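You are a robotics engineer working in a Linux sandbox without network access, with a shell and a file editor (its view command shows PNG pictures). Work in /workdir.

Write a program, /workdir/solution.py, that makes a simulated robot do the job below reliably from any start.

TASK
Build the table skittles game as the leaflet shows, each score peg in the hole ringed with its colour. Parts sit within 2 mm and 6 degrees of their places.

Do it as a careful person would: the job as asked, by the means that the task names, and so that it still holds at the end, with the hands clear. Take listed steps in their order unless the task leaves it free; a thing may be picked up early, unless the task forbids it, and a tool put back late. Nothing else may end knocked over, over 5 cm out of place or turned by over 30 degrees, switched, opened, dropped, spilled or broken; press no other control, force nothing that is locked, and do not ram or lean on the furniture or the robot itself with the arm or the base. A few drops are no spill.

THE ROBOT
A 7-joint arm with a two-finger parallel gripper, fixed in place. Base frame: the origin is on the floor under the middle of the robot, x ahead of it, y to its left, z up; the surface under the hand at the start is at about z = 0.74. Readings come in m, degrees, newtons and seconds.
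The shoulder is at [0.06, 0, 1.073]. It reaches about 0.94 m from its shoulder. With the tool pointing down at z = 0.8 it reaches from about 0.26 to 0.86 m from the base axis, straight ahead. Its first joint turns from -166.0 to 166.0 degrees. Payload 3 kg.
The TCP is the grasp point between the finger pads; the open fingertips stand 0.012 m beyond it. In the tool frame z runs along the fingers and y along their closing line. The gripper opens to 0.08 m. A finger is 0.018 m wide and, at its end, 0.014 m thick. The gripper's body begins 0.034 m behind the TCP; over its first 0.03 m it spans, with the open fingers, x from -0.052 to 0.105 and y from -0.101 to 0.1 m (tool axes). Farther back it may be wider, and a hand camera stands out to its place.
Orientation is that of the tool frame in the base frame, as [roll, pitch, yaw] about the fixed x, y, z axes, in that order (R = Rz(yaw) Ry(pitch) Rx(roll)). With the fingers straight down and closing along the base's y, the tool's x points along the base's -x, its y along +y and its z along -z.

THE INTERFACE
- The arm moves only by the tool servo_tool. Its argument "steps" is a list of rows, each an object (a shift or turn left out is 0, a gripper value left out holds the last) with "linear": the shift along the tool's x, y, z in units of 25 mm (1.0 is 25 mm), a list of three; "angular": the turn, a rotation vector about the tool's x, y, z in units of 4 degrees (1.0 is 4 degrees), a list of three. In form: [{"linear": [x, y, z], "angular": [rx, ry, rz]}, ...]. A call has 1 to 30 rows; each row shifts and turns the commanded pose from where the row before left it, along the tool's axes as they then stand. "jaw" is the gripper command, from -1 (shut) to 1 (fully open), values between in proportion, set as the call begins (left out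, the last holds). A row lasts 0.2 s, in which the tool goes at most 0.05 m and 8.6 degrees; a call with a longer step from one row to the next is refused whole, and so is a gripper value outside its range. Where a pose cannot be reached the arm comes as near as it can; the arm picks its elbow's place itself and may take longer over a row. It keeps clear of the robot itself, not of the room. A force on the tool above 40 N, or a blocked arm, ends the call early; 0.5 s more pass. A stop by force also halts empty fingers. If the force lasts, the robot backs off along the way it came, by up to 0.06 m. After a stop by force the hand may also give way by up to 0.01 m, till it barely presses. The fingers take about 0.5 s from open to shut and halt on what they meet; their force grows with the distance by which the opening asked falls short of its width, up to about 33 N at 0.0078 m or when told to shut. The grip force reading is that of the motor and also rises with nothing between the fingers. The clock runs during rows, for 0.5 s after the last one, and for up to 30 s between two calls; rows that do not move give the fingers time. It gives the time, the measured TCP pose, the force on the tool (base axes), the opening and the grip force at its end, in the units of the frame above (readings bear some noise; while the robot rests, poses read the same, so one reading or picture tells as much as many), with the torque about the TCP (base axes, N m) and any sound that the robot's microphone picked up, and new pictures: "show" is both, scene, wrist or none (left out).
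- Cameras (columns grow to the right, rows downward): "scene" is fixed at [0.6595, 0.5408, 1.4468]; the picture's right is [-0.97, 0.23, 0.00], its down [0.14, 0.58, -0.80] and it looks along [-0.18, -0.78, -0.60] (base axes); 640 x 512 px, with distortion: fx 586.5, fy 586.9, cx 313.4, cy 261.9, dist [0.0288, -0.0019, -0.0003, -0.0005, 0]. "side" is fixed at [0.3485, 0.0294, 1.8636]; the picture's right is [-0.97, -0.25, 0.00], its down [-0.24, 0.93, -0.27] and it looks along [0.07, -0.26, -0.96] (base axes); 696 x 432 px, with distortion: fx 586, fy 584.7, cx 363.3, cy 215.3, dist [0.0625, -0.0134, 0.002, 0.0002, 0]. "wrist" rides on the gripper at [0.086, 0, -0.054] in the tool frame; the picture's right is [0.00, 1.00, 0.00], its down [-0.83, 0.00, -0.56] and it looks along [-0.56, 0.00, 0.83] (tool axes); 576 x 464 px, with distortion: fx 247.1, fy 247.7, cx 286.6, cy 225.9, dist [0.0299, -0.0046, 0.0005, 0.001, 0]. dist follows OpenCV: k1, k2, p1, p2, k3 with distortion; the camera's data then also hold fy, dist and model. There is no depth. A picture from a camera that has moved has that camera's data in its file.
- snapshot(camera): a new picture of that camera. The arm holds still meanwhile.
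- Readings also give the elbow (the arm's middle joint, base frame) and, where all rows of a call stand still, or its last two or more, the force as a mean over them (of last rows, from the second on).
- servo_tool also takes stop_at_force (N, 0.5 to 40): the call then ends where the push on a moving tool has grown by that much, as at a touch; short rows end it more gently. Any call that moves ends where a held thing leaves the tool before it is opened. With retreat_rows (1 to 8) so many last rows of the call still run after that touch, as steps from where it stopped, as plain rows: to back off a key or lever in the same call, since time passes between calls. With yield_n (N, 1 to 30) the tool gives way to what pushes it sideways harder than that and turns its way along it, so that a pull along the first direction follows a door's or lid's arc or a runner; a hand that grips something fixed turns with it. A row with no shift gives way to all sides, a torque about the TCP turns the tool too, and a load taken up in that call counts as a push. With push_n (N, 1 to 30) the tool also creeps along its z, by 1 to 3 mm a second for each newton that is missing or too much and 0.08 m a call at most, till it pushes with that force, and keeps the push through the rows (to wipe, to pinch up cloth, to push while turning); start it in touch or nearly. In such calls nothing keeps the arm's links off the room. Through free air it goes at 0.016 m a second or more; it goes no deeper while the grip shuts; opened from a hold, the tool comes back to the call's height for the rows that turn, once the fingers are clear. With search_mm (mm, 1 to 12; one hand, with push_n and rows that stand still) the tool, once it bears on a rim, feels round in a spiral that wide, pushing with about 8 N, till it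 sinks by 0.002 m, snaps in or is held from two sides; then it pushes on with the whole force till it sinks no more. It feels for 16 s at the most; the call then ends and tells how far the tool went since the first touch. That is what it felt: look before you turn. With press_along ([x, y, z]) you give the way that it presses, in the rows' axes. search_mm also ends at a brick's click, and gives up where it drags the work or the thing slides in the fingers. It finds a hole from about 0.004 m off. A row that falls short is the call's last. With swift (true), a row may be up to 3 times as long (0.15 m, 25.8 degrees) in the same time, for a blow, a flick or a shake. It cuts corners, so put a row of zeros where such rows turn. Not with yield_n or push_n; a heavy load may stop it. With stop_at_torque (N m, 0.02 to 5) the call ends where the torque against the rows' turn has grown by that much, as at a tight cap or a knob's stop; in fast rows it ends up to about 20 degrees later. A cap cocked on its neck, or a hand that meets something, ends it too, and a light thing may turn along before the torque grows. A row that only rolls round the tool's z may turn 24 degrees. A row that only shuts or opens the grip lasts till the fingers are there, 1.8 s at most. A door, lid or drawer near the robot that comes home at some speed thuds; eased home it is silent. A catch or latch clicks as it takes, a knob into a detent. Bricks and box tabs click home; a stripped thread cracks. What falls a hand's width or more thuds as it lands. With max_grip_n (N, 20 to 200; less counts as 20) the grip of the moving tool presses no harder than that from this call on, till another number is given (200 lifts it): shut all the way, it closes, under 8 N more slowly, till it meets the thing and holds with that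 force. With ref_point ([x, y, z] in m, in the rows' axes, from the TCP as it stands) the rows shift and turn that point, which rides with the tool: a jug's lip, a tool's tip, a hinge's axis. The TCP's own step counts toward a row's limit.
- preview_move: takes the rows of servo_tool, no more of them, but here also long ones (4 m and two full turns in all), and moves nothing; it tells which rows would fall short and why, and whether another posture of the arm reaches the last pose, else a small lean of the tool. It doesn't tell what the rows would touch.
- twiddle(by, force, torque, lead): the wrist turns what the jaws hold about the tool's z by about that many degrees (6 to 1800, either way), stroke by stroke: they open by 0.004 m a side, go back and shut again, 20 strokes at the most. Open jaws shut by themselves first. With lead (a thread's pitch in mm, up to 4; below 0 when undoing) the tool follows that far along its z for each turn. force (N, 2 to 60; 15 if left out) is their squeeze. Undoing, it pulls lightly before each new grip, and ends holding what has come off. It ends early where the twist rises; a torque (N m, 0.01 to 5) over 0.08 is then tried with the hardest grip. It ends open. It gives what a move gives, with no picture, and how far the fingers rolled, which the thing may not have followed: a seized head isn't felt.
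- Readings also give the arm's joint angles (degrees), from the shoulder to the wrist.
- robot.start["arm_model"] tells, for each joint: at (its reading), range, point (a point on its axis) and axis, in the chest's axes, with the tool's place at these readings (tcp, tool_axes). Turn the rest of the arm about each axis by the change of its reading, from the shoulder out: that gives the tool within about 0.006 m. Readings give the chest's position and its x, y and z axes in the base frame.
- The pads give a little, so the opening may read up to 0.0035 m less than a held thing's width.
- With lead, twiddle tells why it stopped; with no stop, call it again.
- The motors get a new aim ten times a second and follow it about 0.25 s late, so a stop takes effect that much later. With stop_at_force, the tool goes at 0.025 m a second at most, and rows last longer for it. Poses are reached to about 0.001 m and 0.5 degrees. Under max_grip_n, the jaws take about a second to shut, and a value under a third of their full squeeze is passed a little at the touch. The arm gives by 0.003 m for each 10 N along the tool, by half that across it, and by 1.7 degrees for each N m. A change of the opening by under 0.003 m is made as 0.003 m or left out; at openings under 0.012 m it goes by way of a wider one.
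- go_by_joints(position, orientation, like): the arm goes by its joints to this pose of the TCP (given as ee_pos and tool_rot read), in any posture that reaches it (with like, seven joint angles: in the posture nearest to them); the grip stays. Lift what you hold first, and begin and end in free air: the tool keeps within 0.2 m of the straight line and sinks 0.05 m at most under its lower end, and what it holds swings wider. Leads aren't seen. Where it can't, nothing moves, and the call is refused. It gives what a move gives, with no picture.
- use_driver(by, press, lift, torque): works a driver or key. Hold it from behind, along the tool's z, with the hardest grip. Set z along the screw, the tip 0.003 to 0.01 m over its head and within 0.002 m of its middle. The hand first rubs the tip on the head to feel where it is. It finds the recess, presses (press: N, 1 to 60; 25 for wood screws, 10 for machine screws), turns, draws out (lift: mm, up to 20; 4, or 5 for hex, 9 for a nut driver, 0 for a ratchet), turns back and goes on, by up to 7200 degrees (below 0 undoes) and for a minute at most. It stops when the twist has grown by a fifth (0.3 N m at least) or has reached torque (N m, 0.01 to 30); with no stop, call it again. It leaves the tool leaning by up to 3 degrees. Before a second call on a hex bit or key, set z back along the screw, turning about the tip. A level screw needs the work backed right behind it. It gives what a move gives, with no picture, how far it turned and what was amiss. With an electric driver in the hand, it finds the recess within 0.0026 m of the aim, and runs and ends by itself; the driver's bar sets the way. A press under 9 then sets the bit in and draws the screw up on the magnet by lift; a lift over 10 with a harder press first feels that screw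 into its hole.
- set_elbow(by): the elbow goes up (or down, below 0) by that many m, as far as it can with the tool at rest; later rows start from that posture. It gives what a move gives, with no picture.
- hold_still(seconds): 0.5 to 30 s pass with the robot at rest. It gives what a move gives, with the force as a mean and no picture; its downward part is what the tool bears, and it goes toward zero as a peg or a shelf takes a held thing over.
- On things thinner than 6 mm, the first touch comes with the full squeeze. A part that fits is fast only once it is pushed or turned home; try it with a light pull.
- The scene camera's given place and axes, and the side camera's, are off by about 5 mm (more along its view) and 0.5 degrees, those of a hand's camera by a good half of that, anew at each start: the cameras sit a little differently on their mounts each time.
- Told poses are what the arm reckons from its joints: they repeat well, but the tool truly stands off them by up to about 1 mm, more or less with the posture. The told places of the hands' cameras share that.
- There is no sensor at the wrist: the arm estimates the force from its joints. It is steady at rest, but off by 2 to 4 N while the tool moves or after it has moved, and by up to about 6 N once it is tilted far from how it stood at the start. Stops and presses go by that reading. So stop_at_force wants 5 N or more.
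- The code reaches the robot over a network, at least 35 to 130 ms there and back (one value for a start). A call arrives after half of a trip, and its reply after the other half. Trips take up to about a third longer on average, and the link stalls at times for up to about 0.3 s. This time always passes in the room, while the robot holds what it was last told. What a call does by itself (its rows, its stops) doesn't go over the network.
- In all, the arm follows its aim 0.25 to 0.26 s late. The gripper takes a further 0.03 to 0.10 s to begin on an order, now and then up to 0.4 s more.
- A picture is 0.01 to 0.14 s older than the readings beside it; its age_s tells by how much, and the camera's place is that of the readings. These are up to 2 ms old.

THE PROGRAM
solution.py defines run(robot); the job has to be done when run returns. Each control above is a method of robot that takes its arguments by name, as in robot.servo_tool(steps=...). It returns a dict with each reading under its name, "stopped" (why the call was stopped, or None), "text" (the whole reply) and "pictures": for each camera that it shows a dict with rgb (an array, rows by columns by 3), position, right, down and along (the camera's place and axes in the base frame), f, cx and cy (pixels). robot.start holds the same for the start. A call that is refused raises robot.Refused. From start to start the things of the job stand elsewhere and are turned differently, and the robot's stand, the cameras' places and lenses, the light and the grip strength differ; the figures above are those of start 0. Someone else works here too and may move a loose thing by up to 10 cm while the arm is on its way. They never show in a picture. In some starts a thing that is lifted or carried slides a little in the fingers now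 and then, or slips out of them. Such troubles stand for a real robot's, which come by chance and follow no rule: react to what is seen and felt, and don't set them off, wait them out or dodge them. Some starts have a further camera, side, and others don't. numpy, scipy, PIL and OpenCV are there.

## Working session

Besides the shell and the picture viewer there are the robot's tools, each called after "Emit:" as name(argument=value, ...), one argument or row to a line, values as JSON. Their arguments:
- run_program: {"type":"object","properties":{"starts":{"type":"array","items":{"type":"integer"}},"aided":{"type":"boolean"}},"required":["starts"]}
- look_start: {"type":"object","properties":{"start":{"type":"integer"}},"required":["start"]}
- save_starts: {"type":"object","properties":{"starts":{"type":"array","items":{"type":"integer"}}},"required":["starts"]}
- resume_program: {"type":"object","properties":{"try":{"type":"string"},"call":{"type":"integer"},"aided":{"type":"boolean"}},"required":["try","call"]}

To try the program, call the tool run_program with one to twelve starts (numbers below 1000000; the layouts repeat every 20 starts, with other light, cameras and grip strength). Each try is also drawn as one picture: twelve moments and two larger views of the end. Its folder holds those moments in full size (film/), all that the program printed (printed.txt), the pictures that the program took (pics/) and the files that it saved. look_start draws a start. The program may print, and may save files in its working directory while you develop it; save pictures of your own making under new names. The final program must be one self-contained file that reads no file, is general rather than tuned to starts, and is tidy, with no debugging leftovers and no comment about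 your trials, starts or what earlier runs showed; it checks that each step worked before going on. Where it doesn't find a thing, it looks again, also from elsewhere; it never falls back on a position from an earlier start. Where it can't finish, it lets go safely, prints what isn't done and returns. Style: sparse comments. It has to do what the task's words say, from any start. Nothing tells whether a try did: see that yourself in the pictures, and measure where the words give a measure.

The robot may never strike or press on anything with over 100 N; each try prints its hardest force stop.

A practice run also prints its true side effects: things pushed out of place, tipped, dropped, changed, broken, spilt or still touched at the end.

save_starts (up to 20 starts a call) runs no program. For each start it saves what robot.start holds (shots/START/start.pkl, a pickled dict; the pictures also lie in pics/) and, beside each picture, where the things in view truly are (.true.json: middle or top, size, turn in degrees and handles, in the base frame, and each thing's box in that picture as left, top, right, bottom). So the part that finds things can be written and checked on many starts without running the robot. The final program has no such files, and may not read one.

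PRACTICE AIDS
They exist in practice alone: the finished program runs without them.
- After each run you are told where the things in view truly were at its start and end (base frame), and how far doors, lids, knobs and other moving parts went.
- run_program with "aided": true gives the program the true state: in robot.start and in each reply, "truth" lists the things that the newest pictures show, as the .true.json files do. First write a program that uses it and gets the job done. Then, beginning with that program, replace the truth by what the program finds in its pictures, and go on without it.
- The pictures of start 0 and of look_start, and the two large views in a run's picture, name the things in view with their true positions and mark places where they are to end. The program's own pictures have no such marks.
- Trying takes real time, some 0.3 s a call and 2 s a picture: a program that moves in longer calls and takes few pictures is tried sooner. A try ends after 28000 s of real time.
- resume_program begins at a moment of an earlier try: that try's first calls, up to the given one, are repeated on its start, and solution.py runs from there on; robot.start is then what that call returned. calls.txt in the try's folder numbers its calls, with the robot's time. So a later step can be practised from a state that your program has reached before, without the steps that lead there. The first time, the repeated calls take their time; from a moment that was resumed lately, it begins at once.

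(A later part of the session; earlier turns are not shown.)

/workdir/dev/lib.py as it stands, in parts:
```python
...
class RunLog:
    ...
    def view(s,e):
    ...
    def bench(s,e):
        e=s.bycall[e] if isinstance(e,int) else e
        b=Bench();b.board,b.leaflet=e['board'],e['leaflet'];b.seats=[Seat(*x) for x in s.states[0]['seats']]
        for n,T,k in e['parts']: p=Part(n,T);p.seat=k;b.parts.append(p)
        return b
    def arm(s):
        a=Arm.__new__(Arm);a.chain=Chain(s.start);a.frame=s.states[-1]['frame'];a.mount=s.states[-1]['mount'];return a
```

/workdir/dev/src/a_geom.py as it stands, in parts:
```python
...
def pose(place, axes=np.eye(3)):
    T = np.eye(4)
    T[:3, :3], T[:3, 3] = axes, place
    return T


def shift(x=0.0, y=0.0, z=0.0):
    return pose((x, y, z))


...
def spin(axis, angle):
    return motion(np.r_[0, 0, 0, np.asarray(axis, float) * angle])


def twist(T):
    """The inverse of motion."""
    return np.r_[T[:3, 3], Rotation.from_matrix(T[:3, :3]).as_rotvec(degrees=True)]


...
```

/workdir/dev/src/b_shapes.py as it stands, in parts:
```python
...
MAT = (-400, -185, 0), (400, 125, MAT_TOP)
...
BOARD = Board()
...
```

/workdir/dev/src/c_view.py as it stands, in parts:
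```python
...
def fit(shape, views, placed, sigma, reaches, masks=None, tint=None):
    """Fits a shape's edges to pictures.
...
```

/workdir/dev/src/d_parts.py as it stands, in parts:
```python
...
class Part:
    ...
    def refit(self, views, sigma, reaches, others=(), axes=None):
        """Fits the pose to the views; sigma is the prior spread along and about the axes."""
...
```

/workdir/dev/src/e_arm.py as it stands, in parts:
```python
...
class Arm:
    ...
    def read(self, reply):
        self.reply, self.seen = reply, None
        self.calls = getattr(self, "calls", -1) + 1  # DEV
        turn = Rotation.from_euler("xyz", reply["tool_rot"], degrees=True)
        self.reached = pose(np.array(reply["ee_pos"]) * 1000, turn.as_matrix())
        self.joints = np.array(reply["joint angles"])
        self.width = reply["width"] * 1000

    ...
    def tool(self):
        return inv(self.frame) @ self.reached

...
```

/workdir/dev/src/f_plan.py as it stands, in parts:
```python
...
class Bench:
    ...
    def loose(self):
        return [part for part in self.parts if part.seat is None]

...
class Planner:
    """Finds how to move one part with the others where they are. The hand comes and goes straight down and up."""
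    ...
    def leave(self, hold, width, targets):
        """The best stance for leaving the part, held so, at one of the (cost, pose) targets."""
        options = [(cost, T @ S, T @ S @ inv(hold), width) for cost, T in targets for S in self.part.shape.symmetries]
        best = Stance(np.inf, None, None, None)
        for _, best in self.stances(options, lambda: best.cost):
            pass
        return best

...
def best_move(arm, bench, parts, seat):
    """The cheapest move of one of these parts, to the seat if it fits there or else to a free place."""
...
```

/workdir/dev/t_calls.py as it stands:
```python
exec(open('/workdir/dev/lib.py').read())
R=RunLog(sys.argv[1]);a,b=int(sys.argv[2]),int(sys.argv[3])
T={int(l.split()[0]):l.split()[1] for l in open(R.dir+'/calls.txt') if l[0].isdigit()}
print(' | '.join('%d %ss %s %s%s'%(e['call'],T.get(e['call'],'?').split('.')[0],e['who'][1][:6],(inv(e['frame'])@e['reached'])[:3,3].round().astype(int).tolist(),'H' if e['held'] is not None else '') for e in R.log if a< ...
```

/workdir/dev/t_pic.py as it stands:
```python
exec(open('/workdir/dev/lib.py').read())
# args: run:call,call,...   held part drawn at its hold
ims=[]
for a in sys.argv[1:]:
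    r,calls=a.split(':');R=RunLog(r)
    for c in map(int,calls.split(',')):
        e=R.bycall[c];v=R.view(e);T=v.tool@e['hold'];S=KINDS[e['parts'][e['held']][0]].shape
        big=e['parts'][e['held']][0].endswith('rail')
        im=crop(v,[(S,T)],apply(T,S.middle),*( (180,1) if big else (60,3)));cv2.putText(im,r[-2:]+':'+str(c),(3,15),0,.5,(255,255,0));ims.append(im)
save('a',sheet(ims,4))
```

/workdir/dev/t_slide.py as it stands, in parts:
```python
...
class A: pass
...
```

View /workdir/v/a.png

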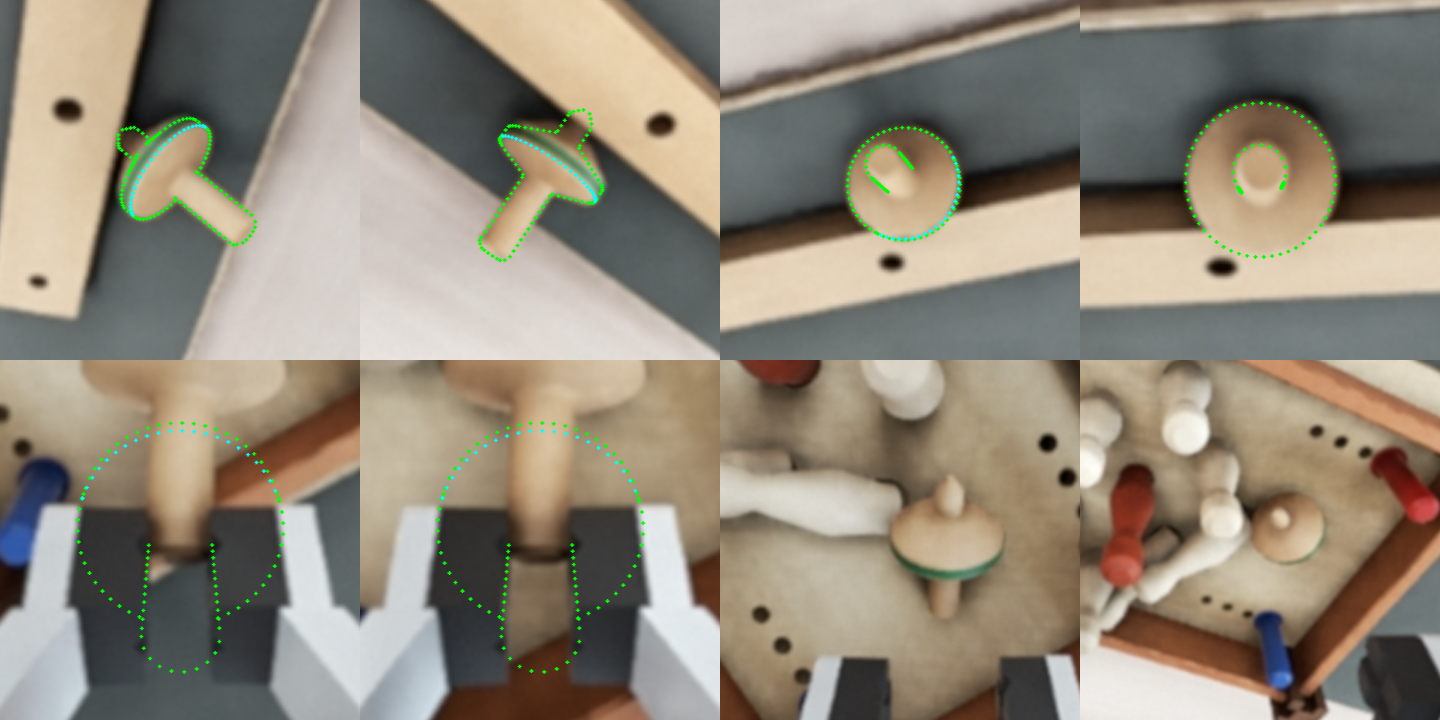

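```bash
cd /workdir; cat > dev/t_a.py <<'E'
import re,glob,collections
import numpy as np
H=collections.defaultdict(list);A=collections.defaultdict(list)
for f in sorted(glob.glob('/workdir/runs/02[2-9]_*/printed.txt')):
    for l in open(f):
        m=re.search(r'(\d+) (\d+)s ([a-z ]+) \[',l)
        if m:
            for k in re.finditer(r'(MAT )?(h|SLID)\(([-\d.]+) ([-\d.]+) ([-\d.]+) q([\d.]+)/([\d.]+)\)',l):
                H[m.group(3),k.group(2),bool(k.group(1))].append((float(k.group(6)),float(k.group(7)),f.split('/')[-2][1:].replace('_start','/'),m.group(2)))
        for k in re.finditer(r' ([a-z][a-z])\(([\d.]+) q([\d.]+) m([\d.]+)\)',l):
            A[k.group(1),'audit' in l].append((float(k.group(4)),float(k.group(3)),float(k.group(2)),f.split('/')[-2][1:].replace('_start','/')))
for k,v in sorted(H.items()):
    v.sort();print(k,len(v),'med %.2f'%np.median([x[0] for x in v]),' '.join('%.2f/%.2f@%s:%s'%x for x in v[:5]))
print()
for k,v in sorted(A.items()):
    v.sort();print(k,len(v),'med %.2f'%np.median([x[0] for x in v]),' '.join('m%.2f/q%.2f/%.1f@%s'%x for x in v[:7]))
E
python3 dev/t_a.py; cat dev/t_slide.py
```

```text
('blue peg', 'h', False) 17 med 0.87 0.81/0.85@29/43:2237 0.82/0.82@29/45:958 0.82/0.90@29/41:1151 0.82/0.92@29/50:921 0.83/0.91@29/42:799
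('king', 'h', False) 17 med 0.94 0.75/0.78@25/32:1038 0.89/0.93@29/33:793 0.89/0.96@29/45:529 0.90/0.91@25/35:822 0.90/0.91@25/39:860
('long rail', 'SLID', False) 4 med 0.42 0.41/0.66@29/45:322 0.42/0.65@29/45:395 0.42/0.66@29/45:322 0.45/0.67@29/45:395
('long rail', 'h', False) 32 med 0.68 0.41/0.46@25/35:708 0.52/0.55@29/41:583 0.55/0.58@29/44:609 0.55/0.66@25/39:745 0.57/0.62@29/41:618
('long rail', 'h', True) 2 med 0.82 0.81/0.83@29/45:395 0.84/0.85@29/45:322
('post', 'SLID', False) 5 med 0.39 0.26/0.56@29/31:296 0.29/0.58@29/31:296 0.39/0.61@29/31:206 0.42/0.94@28/29:500 0.51/0.67@29/50:353
('post', 'SLID', True) 2 med 0.26 0.24/0.84@28/29:500 0.28/0.60@29/31:206
('post', 'h', False) 97 med 0.72 0.24/0.39@29/31:296 0.44/0.48@29/44:249 0.47/0.47@25/39:670 0.47/0.47@29/44:402 0.49/0.48@29/49:349
('post', 'h', True) 2 med 0.59 0.23/0.40@29/31:296 0.95/0.95@29/50:353
('red peg', 'h', False) 17 med 0.85 0.75/0.79@25/39:1400 0.79/0.84@29/43:2281 0.79/0.85@25/21:1060 0.79/0.87@29/31:1370 0.82/0.89@25/35:1312
('short rail', 'SLID', False) 5 med 0.55 0.14/0.83@29/31:816 0.52/0.81@29/41:715 0.55/0.71@29/45:471 0.58/0.76@25/21:482 0.58/0.84@25/36:614
('short rail', 'SLID', True) 4 med 0.39 0.06/0.84@29/31:816 0.22/0.68@25/21:527 0.56/0.79@29/41:715 0.59/0.88@25/36:614
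('short rail', 'h', False) 47 med 0.74 0.41/0.54@28/29:1080 0.46/0.48@25/21:527 0.50/0.62@25/36:690 0.52/0.57@29/49:803 0.54/0.69@29/45:471
('short rail', 'h', True) 2 med 0.73 0.64/0.68@29/45:471 0.81/0.81@25/21:482
('skittle', 'h', False) 148 med 0.80 0.12/0.41@25/32:1329 0.26/0.36@29/44:1013 0.52/0.53@29/44:1094 0.54/0.54@29/47:735 0.59/0.65@29/47:612
('skittle', 'h', True) 1 med 0.76 0.76/0.79@29/47:799
('top', 'SLID', False) 1 med 0.52 0.52/0.81@29/45:1220
('top', 'SLID', True) 1 med 0.41 0.41/0.77@29/45:1220
('top', 'h', False) 19 med 0.74 0.07/0.37@29/45:1049 0.60/0.65@25/32:1696 0.61/0.61@25/39:1440 0.61/0.64@25/35:1346 0.64/0.58@29/48:1344

('bl', False) 17 med 0.71 m0.63/q0.31/0.3@25/35 m0.64/q0.56/1.4@25/36 m0.67/q0.30/0.6@25/39 m0.67/q0.31/0.4@25/32 m0.68/q0.60/0.5@29/44 m0.69/q0.25/0.4@29/43 m0.69/q0.26/0.4@29/45
('bl', True) 18 med 0.70 m0.64/q0.37/2.2@29/45 m0.64/q0.42/0.6@29/50 m0.67/q0.43/0.9@25/32 m0.68/q0.42/1.2@29/45 m0.68/q0.43/1.4@25/39 m0.68/q0.52/0.5@29/44 m0.69/q0.44/0.6@29/47
('ki', False) 17 med 0.97 m0.93/q0.85/0.7@29/44 m0.95/q0.90/0.9@29/49 m0.95/q0.91/0.5@25/21 m0.96/q0.89/0.6@25/32 m0.96/q0.90/0.6@29/42 m0.97/q0.89/0.8@29/48 m0.97/q0.90/0.5@29/33
('ki', True) 29 med 0.97 m0.94/q0.75/0.6@25/36 m0.94/q0.80/0.7@25/29 m0.95/q0.81/0.8@29/33 m0.95/q0.83/0.5@29/50 m0.96/q0.75/0.6@29/48 m0.96/q0.80/0.8@29/43 m0.96/q0.81/0.4@25/32
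('lo', False) 34 med 0.96 m0.80/q0.28/0.5@29/44 m0.88/q0.49/0.7@29/42 m0.89/q0.45/1.7@29/42 m0.92/q0.46/0.7@29/45 m0.92/q0.54/1.0@25/32 m0.94/q0.51/0.5@25/32 m0.94/q0.53/1.1@29/41
('lo', True) 70 med 0.85 m0.74/q0.58/0.7@29/44 m0.76/q0.57/0.7@29/31 m0.76/q0.60/1.1@29/43 m0.77/q0.60/1.2@29/43 m0.77/q0.61/1.1@29/43 m0.78/q0.61/1.2@29/43 m0.78/q0.62/1.2@29/43
('po', False) 68 med 0.84 m0.72/q0.34/0.5@29/44 m0.73/q0.35/0.7@29/47 m0.78/q0.29/0.9@29/44 m0.78/q0.42/0.5@25/36 m0.80/q0.47/1.2@25/21 m0.81/q0.36/1.1@29/41 m0.81/q0.47/0.6@29/44
('po', True) 169 med 0.75 m0.65/q0.45/0.4@29/48 m0.66/q0.46/0.9@25/39 m0.66/q0.47/0.8@25/39 m0.66/q0.52/1.0@29/48 m0.67/q0.52/0.8@29/43 m0.67/q0.52/1.1@29/48 m0.67/q0.54/1.1@29/31
('re', False) 17 med 0.77 m0.60/q0.40/0.7@29/50 m0.68/q0.55/0.8@29/45 m0.69/q0.54/0.7@25/35 m0.73/q0.47/0.5@25/21 m0.73/q0.61/0.7@29/47 m0.73/q0.64/0.9@29/48 m0.76/q0.52/0.5@29/44
('re', True) 18 med 0.78 m0.62/q0.34/1.8@25/36 m0.66/q0.46/1.2@29/44 m0.71/q0.41/1.2@29/48 m0.71/q0.51/0.4@29/50 m0.72/q0.47/0.9@25/39 m0.75/q0.40/1.1@29/45 m0.75/q0.53/0.9@25/35
('sh', False) 34 med 0.95 m0.87/q0.64/1.0@29/47 m0.88/q0.84/0.6@29/41 m0.90/q0.75/0.8@25/32 m0.93/q0.78/1.0@29/42 m0.93/q0.83/0.4@29/48 m0.94/q0.73/0.6@25/21 m0.94/q0.79/1.1@29/45
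('sh', True) 62 med 0.85 m0.77/q0.52/1.8@29/44 m0.79/q0.67/1.3@29/44 m0.80/q0.68/0.8@29/43 m0.80/q0.69/0.5@25/32 m0.81/q0.56/0.6@25/36 m0.81/q0.59/1.1@29/45 m0.81/q0.61/1.1@29/41
('sk', False) 135 med 0.85 m0.50/q0.19/1.4@29/44 m0.62/q0.27/0.9@25/39 m0.66/q0.43/0.2@29/43 m0.67/q0.25/1.0@29/44 m0.70/q0.13/0.8@29/44 m0.70/q0.34/0.3@29/47 m0.70/q0.36/0.7@25/39
('sk', True) 215 med 0.82 m0.22/q0.12/1.1@29/45 m0.29/q0.20/0.8@29/45 m0.30/q0.22/1.1@29/45 m0.33/q0.22/1.1@29/45 m0.64/q0.39/0.3@25/39 m0.65/q0.33/0.8@29/44 m0.65/q0.35/0.9@29/44
('to', False) 17 med 0.79 m0.71/q0.48/1.5@29/44 m0.74/q0.63/0.3@29/45 m0.76/q0.69/0.7@29/43 m0.77/q0.44/1.7@29/48 m0.77/q0.60/0.5@29/49 m0.77/q0.62/0.6@25/39 m0.77/q0.65/1.0@29/47
('to', True) 19 med 0.78 m0.07/q0.04/0.2@29/45 m0.14/q0.07/1.3@29/45 m0.74/q0.59/0.5@29/45 m0.75/q0.58/0.4@29/49 m0.75/q0.64/0.3@29/43 m0.76/q0.61/0.4@25/35 m0.76/q0.62/0.7@29/47
exec(open('/workdir/dev/lib.py').read())
class A: pass
for run in sys.argv[1:]:
    R=RunLog(run);out=[];prev=None
    for e in R.log:
        if e['held'] is None or 'fit_held' not in e['who'] and 'find_held' not in e['who'] and 'measure_hold' not in e['who']: continue
        v=R.view(e);j=Job.__new__(Job);j.arm=A();j.arm.tool=v.tool;j.arm.view=lambda:v;j.arm.width=50
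        j.held=Part(e['parts'][e['held']][0],np.eye(4));j.hold=e['hold'];j.span=0
        j.slant=abs(((inv(j.hold))[:3,:3].T@(e['parts'][e['held']][1][:3,:3].T@Z))[0]) if 0 else abs((e['parts'][e['held']][1]@inv(j.hold))[2,0])
        NOTE.clear();mat='measure_hold' in e['who'];h,s=j.find_held(0.08 if mat else 0.15)
        if s is not None or float(NOTE[0].split('q')[1].split('/')[0])<0.25: out.append('%d %s%s %s'%(e['call'],j.held.name[:6],'@MAT' if mat else '',NOTE[0]))
    print(run[-2:],' | '.join(out),flush=True)
```

```bash
cd /workdir; grep "296s post" runs/029_start31/printed.txt | cut -c1-500; grep "1329s" runs/025_start32/printed.txt | cut -c1-400;  grep "1013s" runs/029_start44/printed.txt | cut -c1-400; python3 dev/t_calls.py 029_start31 296 420;  python3 dev/t_calls.py 025_start32 1329 1370; python3 dev/t_calls.py 029_start44 1013 1040
```

```text
1 296s post [-337.   48.   33.] p0 L0 aim(0.6 q0.72) t[-0.2 -0.1  0.1] w21.8 h(0.1 0.0 0.0 q0.24/0.39) b(0.4 -0.1 -0.0|0.87 172)  SLID(-0.9 18.5 -3.6 q0.26/0.56) MAT h(-0.0 -0.0 -0.0 q0.23/0.40) SLID(-1.0 18.5 -3.6 q0.29/0.58) [stopped in row 8: the held thing left the tool; the commande] down50.4 F1
15 1329s skittle [494.  49.   9.] p90 L3 aim(0.3 q0.63) t[-0.7 -0.4 -1.4] w18.3 h(-0.2 -0.1 0.1 q0.12/0.41)  down-0.2 F2
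14 1013s skittle [ 439. -140.   31.] p0 L0 aim(1.7 q0.64) t[ 0.1 -0.3  0.1] w13.8 h(-0.2 -0.3 0.0 q0.26/0.36) b(0.2 0.1 0.1|0.94 128) b(-0.5 -0.2 0.0|0.89 57) 0.1  end[-0.4  0.6  0.2] F0 b(0.4 0.0 -0.0|1.00 67) sk(1.0 q0.25 m0.67)
134 296s step [-337,48,110] | 142 310s find_h [105,80,133]H | 147 329s find_h [-220,85,135]H | 150 337s measur [-211,32,154]H | 153 345s find_h [-220,85,135]H | 159 358s survey [-383,-116,228] | 161 361s survey [-263,-116,228] | 163 364s survey [-123,-116,228] | 165 367s survey [47,-116,228] | 167 370s survey [217,-116,229] | 170 374s survey [337,-116,228] | 172 377s survey [447,-116,228] | 174 380s survey [537,-116,228] | 176 383s survey [561,30,197] | 178 386s survey [453,57,207] | 180 389s survey [343,56,207] | 182 391s survey [223,57,206] | 184 394s survey [52,57,207] | 186 397s survey [-118,56,207] | 188 400s survey [-258,56,206] | 190 403s survey [-359,30,197] | 192 416s audit [-38,-20,174]
673 1329s step [485,54,128] | 681 1345s find_h [350,-71,129]H | 690 1368s inspec [314,-56,142]
490 1013s step [438,-140,124] | 498 1033s find_h [52,-27,166]H | 499 1037s step [52,-26,88]H
```

```bash
cd /workdir; python3 dev/t_pic.py 029_start31:142,147,150,153 025_start32:681 029_start44:498,499 029_start45:545
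```

```text
(no output)
```

View /workdir/v/a.png

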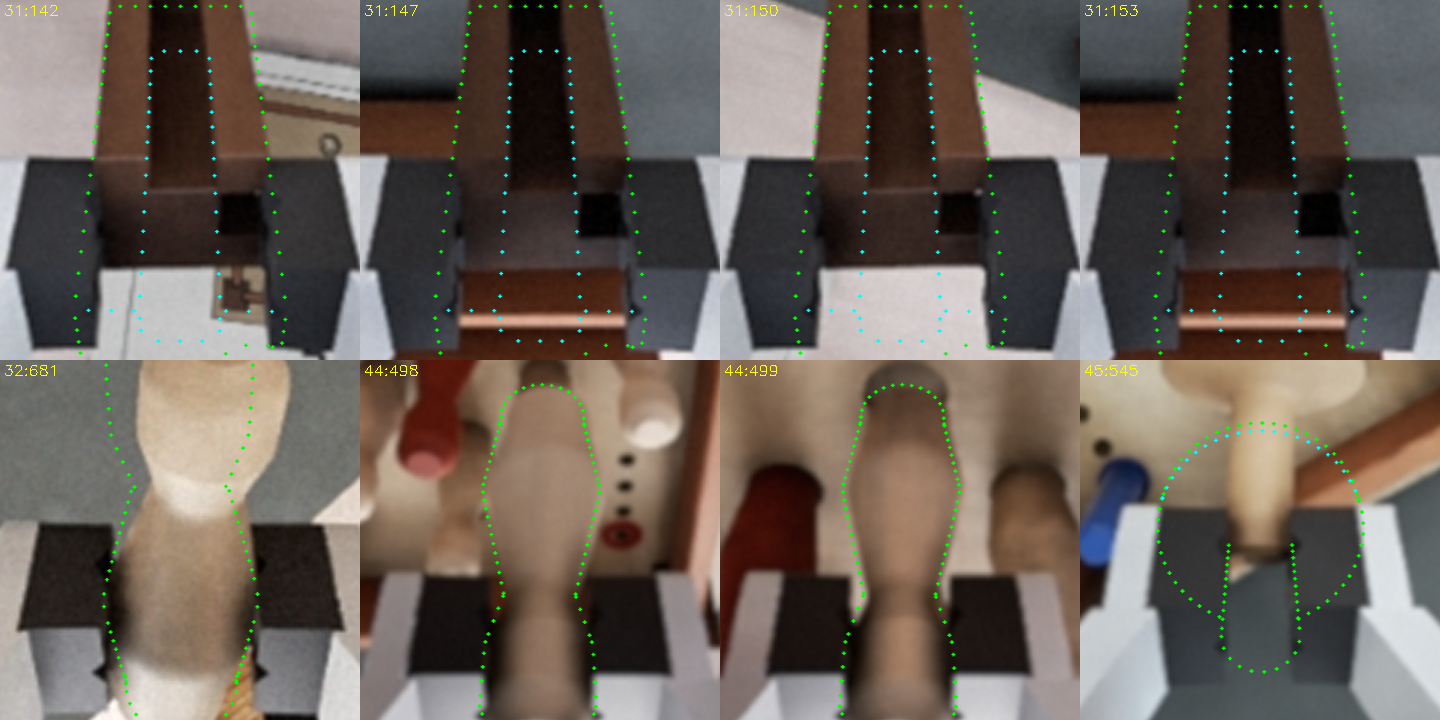

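```bash
cd /workdir; cat > dev/t_a.py <<'E'
exec(open('/workdir/dev/lib.py').read())
import os
cases=[]
if not os.path.exists('/workdir/dev/held.pkl'):
  for d in sorted(glob.glob('/workdir/runs/02[2-9]_*')):
    try: R=RunLog(d.split('/')[-1])
    except Exception as x: continue
    for e in R.log:
        if e['held'] is None or not {'fit_held','find_held','measure_hold'}&set(e['who']): continue
        v=R.view(e);name=e['parts'][e['held']][0];p=Part(name,v.tool@e['hold'])
        p.refit([v],(0.6,0.3,0.5,0,0.7,0),(3,2,1.5),axes=v.tool);q=(p.quality+p.met)/2
        if q<0.62: cases.append((d.split('/')[-1],e['call'],name,q,'measure_hold' in e['who']))
  pickle.dump(cases,open('/workdir/dev/held.pkl','wb'))
cases=pickle.load(open('/workdir/dev/held.pkl','rb'));print(len(cases))
print(' | '.join('%s:%d %s %.2f'%(c[0][1:3]+c[0][-2:],c[1],c[2][:5],c[3]) for c in cases))
E
time python3 dev/t_a.py
```

```text
69
2521:241 short 0.58 | 2521:264 short 0.60 | 2521:273 short 0.22 | 2521:276 short 0.46 | 2532:375 post 0.58 | 2532:681 skitt 0.12 | 2532:856 top 0.60 | 2535:285 post 0.50 | 2535:327 long  0.41 | 2535:651 top 0.61 | 2536:77 post 0.56 | 2536:303 short 0.58 | 2536:306 short 0.59 | 2536:336 short 0.50 | 2539:98 post 0.60 | 2539:177 post 0.62 | 2539:234 post 0.57 | 2539:284 post 0.47 | 2539:326 long  0.55 | 2539:670 top 0.61 | 2829:21 post 0.42 | 2829:23 post 0.24 | 2829:270 short 0.41 | 2931:104 post 0.39 | 2931:106 post 0.28 | 2931:110 post 0.62 | 2931:142 post 0.24 | 2931:147 post 0.26 | 2931:150 post 0.23 | 2931:153 post 0.29 | 2931:397 short 0.14 | 2931:399 short 0.06 | 2933:240 post 0.59 | 2941:149 post 0.54 | 2941:258 post 0.58 | 2941:282 long  0.52 | 2941:301 long  0.57 | 2941:349 short 0.52 | 2941:352 short 0.56 | 2942:162 long  0.62 | 2942:184 long  0.59 | 2943:216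 post 0.56 | 2944:127 post 0.44 | 2944:187 post 0.47 | 2944:282 long  0.55 | 2944:498 skitt 0.26 | 2944:536 skitt 0.52 | 2945:167 long  0.41 | 2945:172 long  0.42 | 2945:205 long  0.45 | 2945:210 long  0.42 | 2945:229 short 0.60 | 2945:247 short 0.55 | 2945:253 short 0.54 | 2945:545 top 0.07 | 2945:602 top 0.52 | 2945:604 top 0.41 | 2947:179 long  0.61 | 2947:311 skitt 0.59 | 2947:371 skitt 0.54 | 2948:512 skitt 0.60 | 2949:128 post 0.58 | 2949:162 post 0.49 | 2949:253 long  0.58 | 2949:347 short 0.52 | 2950:121 post 0.58 | 2950:171 post 0.51 | 2950:179 post 0.54 | 2950:255 long  0.59
real	1m7.917s
user	0m59.173s
sys	0m7.819s
```

```bash
cd /workdir; cat > dev/t_held.py <<'E'
exec(open('/workdir/dev/lib.py').read())
cases=pickle.load(open('/workdir/dev/held.pkl','rb'));Rs={}
def fh(v,name,start,sigma,reaches):
    p=Part(name,v.tool@start);p.refit([v],sigma,reaches,axes=v.tool);return (p.quality+p.met)/2,inv(v.tool)@p.pose
lo,hi=float(sys.argv[1]),float(sys.argv[2])
for run,call,name,q,mat in cases:
    if not lo<=q<hi: continue
    R=Rs.setdefault(run,None) or RunLog(run);Rs[run]=R;e=R.bycall[call];v=R.view(e);hold=e['hold']
    slant=max(abs((e['parts'][e['held']][1]@inv(hold))[2,0]),abs(v.tool[2,0]))
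    sigma=(0.7+5*slant,0.3,6,0,8,0)
    t=time.time()
    starts=[spin(Y,t) for t in (0,10,-10,22,-22)]+[shift(d*slant*s,0,d) for d in (6,12,17) for s in ((0,1,-1) if slant>.3 else (0,))]
    a=max((fh(v,name,s@hold,sigma,(14,9,5,3,2,1.5)) for s in starts),key=lambda f:f[0]);t1=time.time()
    starts=[shift(d*slant*s,0,d)@spin(Y,t) for d in (0,5,10,15,20) for s in ((0,1,-1) if slant>.3 and d else (0,)) for t in (0,12,-12,24,-24)]
    r=sorted((fh(v,name,s@hold,sigma,(9,5,3)) for s in starts),key=lambda f:-f[0])
    b=max((fh(v,name,s[1],sigma,(3,2,1.5)) for s in r[:4]),key=lambda f:f[0]);t2=time.time()
    print('%s:%d %s%s s%.1f q%.2f old %.2f %s %.1fs new %.2f %s %.1fs'%(run[1:3]+run[-2:],call,name[:5],'@' if mat else '',slant,q,a[0],twist(a[1]@inv(hold))[[0,2,4]].round(1),t1-t,b[0],twist(b[1]@inv(hold))[[0,2,4]].round(1),t2-t1),flush=True)
E
python3 dev/t_held.py 0 0.5
```

```text
2521:273 short@ s0.0 q0.22 old 0.68 [3.  2.  9.2] 0.2s new 0.67 [-0.2  2.9  9.4] 0.2s
2521:276 short s0.2 q0.46 old 0.48 [ 1.2 -0.9  0.1] 0.2s new 0.57 [ 3.   0.5 -1.7] 0.2s
2532:681 skitt s0.1 q0.12 old 0.41 [-0.   0.1 23.6] 0.2s new 0.42 [-0.1  0.2 23.4] 0.2s
2535:327 long  s0.0 q0.41 old 0.46 [-0.  -1.  -2.9] 0.2s new 0.48 [-2.3  7.5  1.8] 0.2s
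2536:336 short s0.8 q0.50 old 0.62 [0.8 0.  0.8] 0.2s new 0.62 [ 0.3 -1.5 -0.5] 0.5s
2539:284 post s0.0 q0.47 old 0.47 [-0.2 -0.1  0.1] 0.2s new 0.49 [-0.4  0.   0.1] 0.2s
2829:21 post s0.6 q0.42 old 0.97 [ 4.3  1.6 -0.3] 0.3s new 0.94 [4.2 1.6 0.6] 0.6s
2829:23 post@ s0.6 q0.24 old 0.84 [5.  1.3 0.8] 0.3s new 0.86 [3.9 1.8 2.8] 0.5s
2829:270 short s0.8 q0.41 old 0.54 [0.7 1.6 2. ] 0.2s new 0.59 [0.8 0.5 1.6] 0.4s
2931:104 post s0.0 q0.39 old 0.61 [-0.1 17.1  0. ] 0.2s new 0.60 [-0.2 17.2  0. ] 0.2s
2931:106 post@ s0.0 q0.28 old 0.60 [-0.4 17.8 -0.2] 0.2s new 0.62 [-0.6 18.  -0.1] 0.2s
2931:142 post s0.0 q0.24 old 0.39 [-1.  18.5 -3.6] 0.2s new 0.46 [-1.3 18.6 -2.8] 0.2s
2931:147 post s0.0 q0.26 old 0.55 [-1.  18.5 -3.6] 0.2s new 0.54 [-0.7 18.3 -3.5] 0.2s
2931:150 post@ s0.0 q0.23 old 0.40 [-1.1 19.1 -3.8] 0.2s new 0.43 [-1.2 19.2 -3.8] 0.2s
2931:153 post s0.0 q0.29 old 0.58 [-1.  18.5 -3.6] 0.2s new 0.54 [-0.7 18.3 -3.4] 0.2s
2931:397 short s0.0 q0.14 old 0.83 [ 0.2 14.2  0.5] 0.2s new 0.82 [ 0.2 14.3  0.4] 0.2s
2931:399 short@ s0.0 q0.06 old 0.84 [ 0.1 14.6  0.3] 0.2s new 0.83 [ 0.1 14.5  0.4] 0.2s
2944:127 post s0.0 q0.44 old 0.48 [-0.1  0.1 -0.2] 0.2s new 0.50 [-0.1  0.6 -1.1] 0.2s
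2944:187 post s0.2 q0.47 old 0.47 [-0.6 -0.2  0.3] 0.2s new 0.48 [-0.7 -0.2  0.7] 0.2s
2944:498 skitt s0.0 q0.26 old 0.36 [-1.1 15.1 -3.5] 0.2s new 0.46 [-0.1 -0.5  6.5] 0.2s
2945:167 long  s0.0 q0.41 old 0.66 [0.  2.4 2.5] 0.2s new 0.65 [4.  3.4 3.1] 0.2s
2945:172 long  s0.0 q0.42 old 0.66 [0.  2.4 2.6] 0.2s new 0.67 [3.9 3.4 3. ] 0.2s
2945:205 long  s0.0 q0.45 old 0.67 [0.4 4.7 3.7] 0.2s new 0.67 [1.1 5.5 3.9] 0.2s
2945:210 long  s0.0 q0.42 old 0.65 [0.4 5.  3.9] 0.2s new 0.65 [4.1 4.8 3.9] 0.2s
2945:545 top s0.4 q0.07 old 0.37 [ 5.4 15.6 13.1] 0.2s new 0.42 [ 6.9 14.  19.6] 0.5s
2945:604 top@ s0.4 q0.41 old 0.77 [-2.3  0.8  5.7] 0.2s new 0.76 [-2.4  0.9  5.7] 0.5s
2949:162 post s0.4 q0.49 old 0.48 [-0.4  0.4  0.1] 0.2s new 0.72 [-2.8  9.6 13.1] 0.4s
```

```bash
cd /workdir; grep "349s post" runs/029_start49/printed.txt | cut -c1-400; grep -A3 "349s post" runs/029_start49/printed.txt | tail -3| cut -c1-200;  grep "708s long" runs/025_start35/printed.txt | cut -c1-400; python3 dev/t_pic.py 029_start49:162 025_start35:327 029_start45:205 029_start45:210; python3 dev/t_held.py 0.5 0.7 | awk '{print}' | cut -c1-110
```

```text
3 349s post [-435.   76.   11.] p112 L22 aim(0.5 q0.79) t[-0.5  0.3  0.2] w21.6 h(-0.1 0.1 0.1 q0.49/0.48)  down-0.2 F-0
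   inspect post [-260.   70.   20.] t90.0 q0.77 moved 0.4 sure 0.52
3 410s post [-260.   70.   20.] p45 L45 aim(0.2 q0.92) t[ 0.6  0.3 -0.4] w21.6 h(0.1 0.2 -0.0 q0.80/0.81)  down-0.4 F1
   inspect post [-260.   70.   33.] t0.0 q0.71 moved 0.8 sure 0.76
5 708s long rail [-271. -149.   26.] p0 L0 aim(1.9 q0.46) t[-0.2 -0.6  0.7] w7.5 h(-0.3 -0.2 0.0 q0.41/0.46) b(-0.6 -0.1 -0.1|1.00 193) b(0.1 -0.2 0.0|0.99 180) 0.6 0.5 0.5 0.3  end[0.6 0.1 0.9] F-0 b(0.2 -0.2 -0.0|1.00 206) lo(0.3 q0.45 m0.99)
2521:241 short s0.6 q0.58 old 0.77 [-6.1 17.7  7.3] 0.3s new 0.79 [-7.1 18.2  7.2] 0.4s
2521:264 short s0.0 q0.60 old 0.73 [0.5 3.4 1.7] 0.2s new 0.75 [2.6 2.9 1.5] 0.2s
2532:375 post s0.0 q0.58 old 0.62 [-0.3  0.3  0.8] 0.2s new 0.66 [-0.6  0.5  1. ] 0.2s
2532:856 top s0.0 q0.60 old 0.65 [-0.3  0.7  3. ] 0.2s new 0.66 [-0.5  0.9  2.9] 0.2s
2535:285 post s0.0 q0.50 old 0.51 [-0.5 -0.2  0.5] 0.1s new 0.53 [-0.6 -0.1  0.5] 0.2s
2535:651 top s0.0 q0.61 old 0.64 [-0.1  0.   0.7] 0.2s new 0.65 [-0.3  0.4 -0.4] 0.2s
2536:77 post s0.0 q0.56 old 0.59 [-0.2  0.2 -0.5] 0.2s new 0.57 [-0.7  0.3  0.6] 0.2s
2536:303 short s0.8 q0.58 old 0.84 [-2.2  1.4 -0.7] 0.2s new 0.82 [-2.7  1.9 -0.8] 0.5s
2536:306 short@ s0.6 q0.59 old 0.88 [-1.   0.5 -0.5] 0.2s new 0.85 [-1.4  0.9 -0.5] 0.5s
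2539:98 post s0.0 q0.60 old 0.60 [0.1 0.1 0.8] 0.2s new 0.60 [0.1 0.2 0.8] 0.2s
2539:177 post s0.0 q0.62 old 0.58 [-0.1 -0.6 -0.5] 0.2s new 0.62 [ 0.  -0.2 -1.2] 0.2s
2539:234 post s0.4 q0.57 old 0.55 [-2.1  1.5 -0.1] 0.2s new 0.78 [-1.1 14.1 24.7] 0.4s
2539:326 long  s0.0 q0.55 old 0.66 [0.2 3.  1.9] 0.2s new 0.64 [-0.   2.1  1.7] 0.2s
2539:670 top s0.0 q0.61 old 0.61 [-0.   0.2  2.5] 0.1s new 0.60 [-0.1  0.7  0.3] 0.2s
2931:110 post s0.0 q0.62 old 0.63 [-0.3  0.2  0.2] 0.2s new 0.61 [-0.4  0.4  0.1] 0.2s
2933:240 post s0.0 q0.59 old 0.59 [-0.3  0.  -0.3] 0.1s new 0.61 [ 0.  -0.4  0.5] 0.2s
2941:149 post s0.2 q0.54 old 0.55 [-1.   0.4  0.6] 0.1s new 0.57 [-1.5  0.8  0.7] 0.2s
2941:258 post s0.0 q0.58 old 0.58 [-0.4 -0.5  0.3] 0.1s new 0.58 [-0.6 -0.3  0.3] 0.2s
2941:282 long  s0.0 q0.52 old 0.55 [0.1 1.  0.6] 0.1s new 0.55 [-2.9  1.4  0.6] 0.2s
2941:301 long  s0.0 q0.57 old 0.62 [0.3 2.5 0.9] 0.1s new 0.61 [0.2 1.7 0.6] 0.2s
2941:349 short s0.6 q0.52 old 0.81 [-3.9 15.7  0.2] 0.2s new 0.80 [-0.6 17.  -3.9] 0.4s
2941:352 short@ s0.5 q0.56 old 0.79 [-0.8  9.4 -3.2] 0.2s new 0.81 [-0.9 18.5 -3.7] 0.4s
2942:162 long  s0.0 q0.62 old 0.61 [0.2 0.9 0.8] 0.2s new 0.62 [1.1 0.1 0.5] 0.2s
2942:184 long  s0.0 q0.59 old 0.62 [ 0.  -0.5 -0. ] 0.1s new 0.61 [-0.   0.1  0.3] 0.2s
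2943:216 post s0.0 q0.56 old 0.58 [-0.  -0.1 -0. ] 0.1s new 0.57 [-0.  -0.1  0.1] 0.2s
2944:282 long  s0.0 q0.55 old 0.58 [ 0.  -1.6 -1.8] 0.1s new 0.57 [ 2.  -0.8 -1.1] 0.2s
2944:536 skitt s0.0 q0.52 old 0.53 [ 0.  -0.5 -0.2] 0.1s new 0.55 [ 0.  -0.6 -0.2] 0.1s
2945:229 short s0.0 q0.60 old 0.74 [-0.   3.6  3.3] 0.1s new 0.74 [-0.9  5.5  4.1] 0.1s
2945:247 short s0.0 q0.55 old 0.71 [0.4 4.3 3.5] 0.1s new 0.71 [-1.1  4.2  3.5] 0.1s
2945:253 short s0.0 q0.54 old 0.69 [0.8 5.1 3.9] 0.1s new 0.72 [0.7 4.5 3.8] 0.1s
2945:602 top s0.7 q0.52 old 0.81 [-3.   1.4  5.4] 0.2s new 0.80 [-2.9  1.3  5.1] 0.4s
2947:179 long  s0.0 q0.61 old 0.62 [ 0.  -0.6 -0.1] 0.1s new 0.61 [1.1 0.2 0.2] 0.1s
2947:311 skitt s0.0 q0.59 old 0.65 [-0.1  0.2 -0. ] 0.1s new 0.61 [ 0.  -0.   0.1] 0.2s
2947:371 skitt s0.0 q0.54 old 0.54 [-0.  -0.4 -0.1] 0.1s new 0.52 [-0.  -0.3 -0.2] 0.2s
2948:512 skitt s0.8 q0.60 old 0.66 [ 0.7  0.8 -5.3] 0.2s new 0.66 [ 0.4  0.8 -4.7] 0.4s
2949:128 post s0.0 q0.58 old 0.61 [ 0.6 -0.9 -0.3] 0.1s new 0.61 [ 0.7 -1.  -0.4] 0.2s
2949:253 long  s0.0 q0.58 old 0.60 [0.  0.3 0.3] 0.1s new 0.60 [3.4 0.5 0.3] 0.2s
2949:347 short s0.8 q0.52 old 0.57 [ 0.5 -0.9  0.6] 0.1s new 0.59 [ 0.2 -1.4  0.2] 0.3s
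2950:121 post s0.0 q0.58 old 0.57 [ 0.1 -0.2 -0. ] 0.1s new 0.58 [-0.  -0.1  0.1] 0.2s
2950:171 post s0.7 q0.51 old 0.67 [-2.5  3.4  5.3] 0.2s new 0.67 [-2.4  3.3  5.4] 0.3s
2950:179 post s0.7 q0.54 old 0.65 [-1.   2.1  1.1] 0.2s new 0.65 [-1.3  2.4  3. ] 0.3s
2950:255 long  s0.0 q0.59 old 0.60 [0.  0.6 0.5] 0.1s new 0.59 [-0.   0.7  0.5] 0.1s
```

View /workdir/v/a.png

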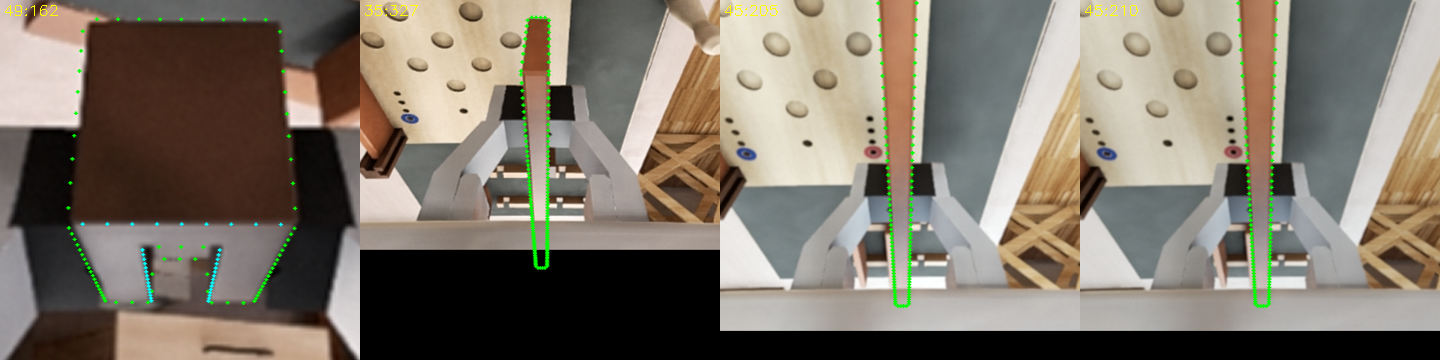

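```bash
cd /workdir; for f in runs/02[25]_*/printed.txt runs/029_*/printed.txt; do grep -m1 spot $f; done | tr -s ' ' | tr '\n' ';'; echo; python3 -c "
import json,glob
print(set(t['name'] for f in glob.glob('/workdir/shots/*/pics/*.true.json') for t in json.load(open(f))['things']))"
cat > dev/t_a.py <<'E'
exec(open('/workdir/dev/lib.py').read())
class Mat(Board):
    def __init__(s):
        pts=[((x,y,9),n) for x in np.arange(-380,381,8) for y,n in ((-185,-Y),(125,Y))]+[((x,y,9),n) for y in np.arange(-165,106,4) for x,n in ((-400,-X),(400,X))]
        s.points,s.across=np.array(pts,float).transpose(1,0,2)
M=Mat()
for d in sorted(glob.glob('/workdir/runs/02[59]_*')):
    try: R=RunLog(d.split('/')[-1])
    except Exception: continue
    s=R.states[0];es=R.log[1:23];vs=[]
    for e in es:
        e=dict(e,frame=s['frame'],mount=s['mount']);vs.append(R.view(e))
    x,met,count=fit(BOARD,vs,lambda x,v:v.inverse@shift(*x[:2])@spin(Z,x[2]),[.1,.1,.1],(3,2,1.5))
    out=d[-2:]+' close %.2f surv %.2f '%(met[:6].min(),met[6:][count[6:]>100].min())
    for o in ((0,0,0),(14,-14,1.5),(-16,10,-2)):
        x,m,c=fit(M,vs[6:],lambda x,v:v.inverse@shift(o[0]+x[0],o[1]+x[1])@spin(Z,o[2]+x[2]),[15,15,2],(30,20,12,6,3,2))
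        out+='%s %.2f '%((x+o).round(1),m@c/c.sum())
    print(out,flush=True)
E
python3 dev/t_a.py
```

```text
 spot [ 0.82 -2.47 -1. ] 1.0726384; spot [ 9.06 -12.35 0. ] 1.0306768; spot [-7.41 2.47 0. ] 1.0776129; spot [ 4.12 -0.82 -1. ] 1.0591105; spot [0.82 0.82 0. ] 1.0909656; spot [2.47 4.12 1. ] 1.0179532; spot [ -7.41 -17.29 0. ] 1.1181422; spot [ 5.76 4.12 -1. ] 0.978078; spot [ 2.47 -9.06 1. ] 1.0620687; spot [-7.41 9.06 1. ] 1.0614246; spot [-2.47 -5.76 0. ] 1.0849539; spot [-7.41 -9.06 0. ] 1.0961429; spot [5.76 2.47 0. ] 0.9990263; spot [ 5.76 -5.76 1. ] 1.0046568; spot [-4.12 -5.76 0. ] 1.0643225; spot [ 7.41 -9.06 0. ] 1.0560725; spot [ 2.47 -7.41 0. ] 1.0042825; spot [10.71 9.06 0. ] 0.9936085;
{'short rail', 'king skittle', 'skittle table', 'long rail', 'corner post', 'small skittle'}
21 close 0.95 surv 0.85 [ 0.2  0.4 -0. ] 0.74 [ 0.2  0.4 -0. ] 0.74 [ 0.2  0.4 -0. ] 0.74 
29 close 0.95 surv 0.78 [ 0.1  0.2 -0. ] 0.75 [ 0.1  0.2 -0. ] 0.75 [ 0.1  0.2 -0. ] 0.75 
32 close 0.98 surv 0.87 [0.4 0.3 0. ] 0.76 [0.4 0.3 0. ] 0.77 [0.4 0.3 0. ] 0.76 
35 close 0.92 surv 0.87 [-0.1  0.3 -0. ] 0.74 [-0.1  0.3 -0. ] 0.74 [-0.1  0.3 -0. ] 0.74 
36 close 0.98 surv 0.79 [0.1 0.3 0. ] 0.67 [0.1 0.3 0. ] 0.67 [0.1 0.3 0. ] 0.67 
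39 close 0.98 surv 0.85 [-0.   0.3 -0. ] 0.73 [-0.   0.3 -0. ] 0.73 [-0.   0.3 -0. ] 0.73 
31 close 0.96 surv 0.86 [0.2 0.4 0. ] 0.76 [0.2 0.4 0. ] 0.76 [0.2 0.4 0. ] 0.76 
33 close 0.99 surv 0.86 [0.2 0.4 0. ] 0.80 [0.2 0.4 0. ] 0.80 [0.2 0.4 0. ] 0.80 
41 close 0.97 surv 0.87 [0.2 0.3 0. ] 0.73 [0.2 0.3 0. ] 0.73 [0.2 0.3 0. ] 0.73 
42 close 0.97 surv 0.89 [0.2 0.5 0. ] 0.77 [0.2 0.5 0. ] 0.77 [0.2 0.5 0. ] 0.77 
43 close 0.98 surv 0.86 [-0.   0.4  0. ] 0.74 [-0.   0.4  0. ] 0.74 [-0.   0.4  0. ] 0.74 
44 close 0.95 surv 0.79 [-0.1  0.4  0. ] 0.76 [-0.1  0.4  0. ] 0.76 [-0.1  0.4  0. ] 0.76 
45 close 0.78 surv 0.73 [ 0.3  0.3 -0. ] 0.72 [ 0.3  0.3 -0. ] 0.72 [ 0.3  0.3 -0. ] 0.72 
47 close 0.91 surv 0.81 [-0.1  0.5 -0. ] 0.74 [-0.1  0.5 -0. ] 0.74 [-0.1  0.5 -0. ] 0.74 
48 close 0.98 surv 0.88 [ 0.1  0.4 -0. ] 0.80 [ 0.1  0.4 -0. ] 0.80 [ 0.1  0.4 -0. ] 0.80 
49 close 0.97 surv 0.90 [0.2 0.4 0. ] 0.70 [0.2 0.4 0. ] 0.70 [0.2 0.4 0. ] 0.70 
50 close 0.97 surv 0.90 [0.2 0.3 0. ] 0.75 [0.2 0.3 0. ] 0.75 [0.2 0.3 0. ] 0.75 
```

```bash
cd /workdir; cat > dev/t_a.py <<'E'
exec(open('/workdir/dev/lib.py').read())
R=RunLog('029_start43');arm=R.arm();b=R.bench(529);p=[p for p in b.loose() if p.name=='skittle'][0]
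m=best_move(arm,b,[p],b.seats[16]);print(m.grip.pose[:3,3],m.grip.pitch,len(m.targets),twist(m.start.tool),twist(best_move.end.tool),best_move.end.opening)
pl=Planner(arm,b,p)
for miss in ((0,0,0),(.5,0,1),(-.5,0,-1),(0,0,-2)):
    hold=shift(*miss)@inv(m.grip.pose)
    print(miss,pl.leave(hold,15,m.targets).cost,pl.leave(hold,15,[(c,shift(z=2.5)@T) for c,T in m.targets]).cost)
E
python3 dev/t_a.py
```

```text
[ 0.    5.5  54.21] 90 72 [ 359.51  206.18   13.24  124.8  -125.87    4.14] [ 331.76  -44.63   22.24   88.34 -153.01    2.93] 29
(0, 0, 0) 10.817024078130475 10.789767235058491
(0.5, 0, 1) 10.800660238858196 10.773369757646906
(-0.5, 0, -1) inf 10.806163715870046
(0, 0, -2) inf 10.81291738292524
```

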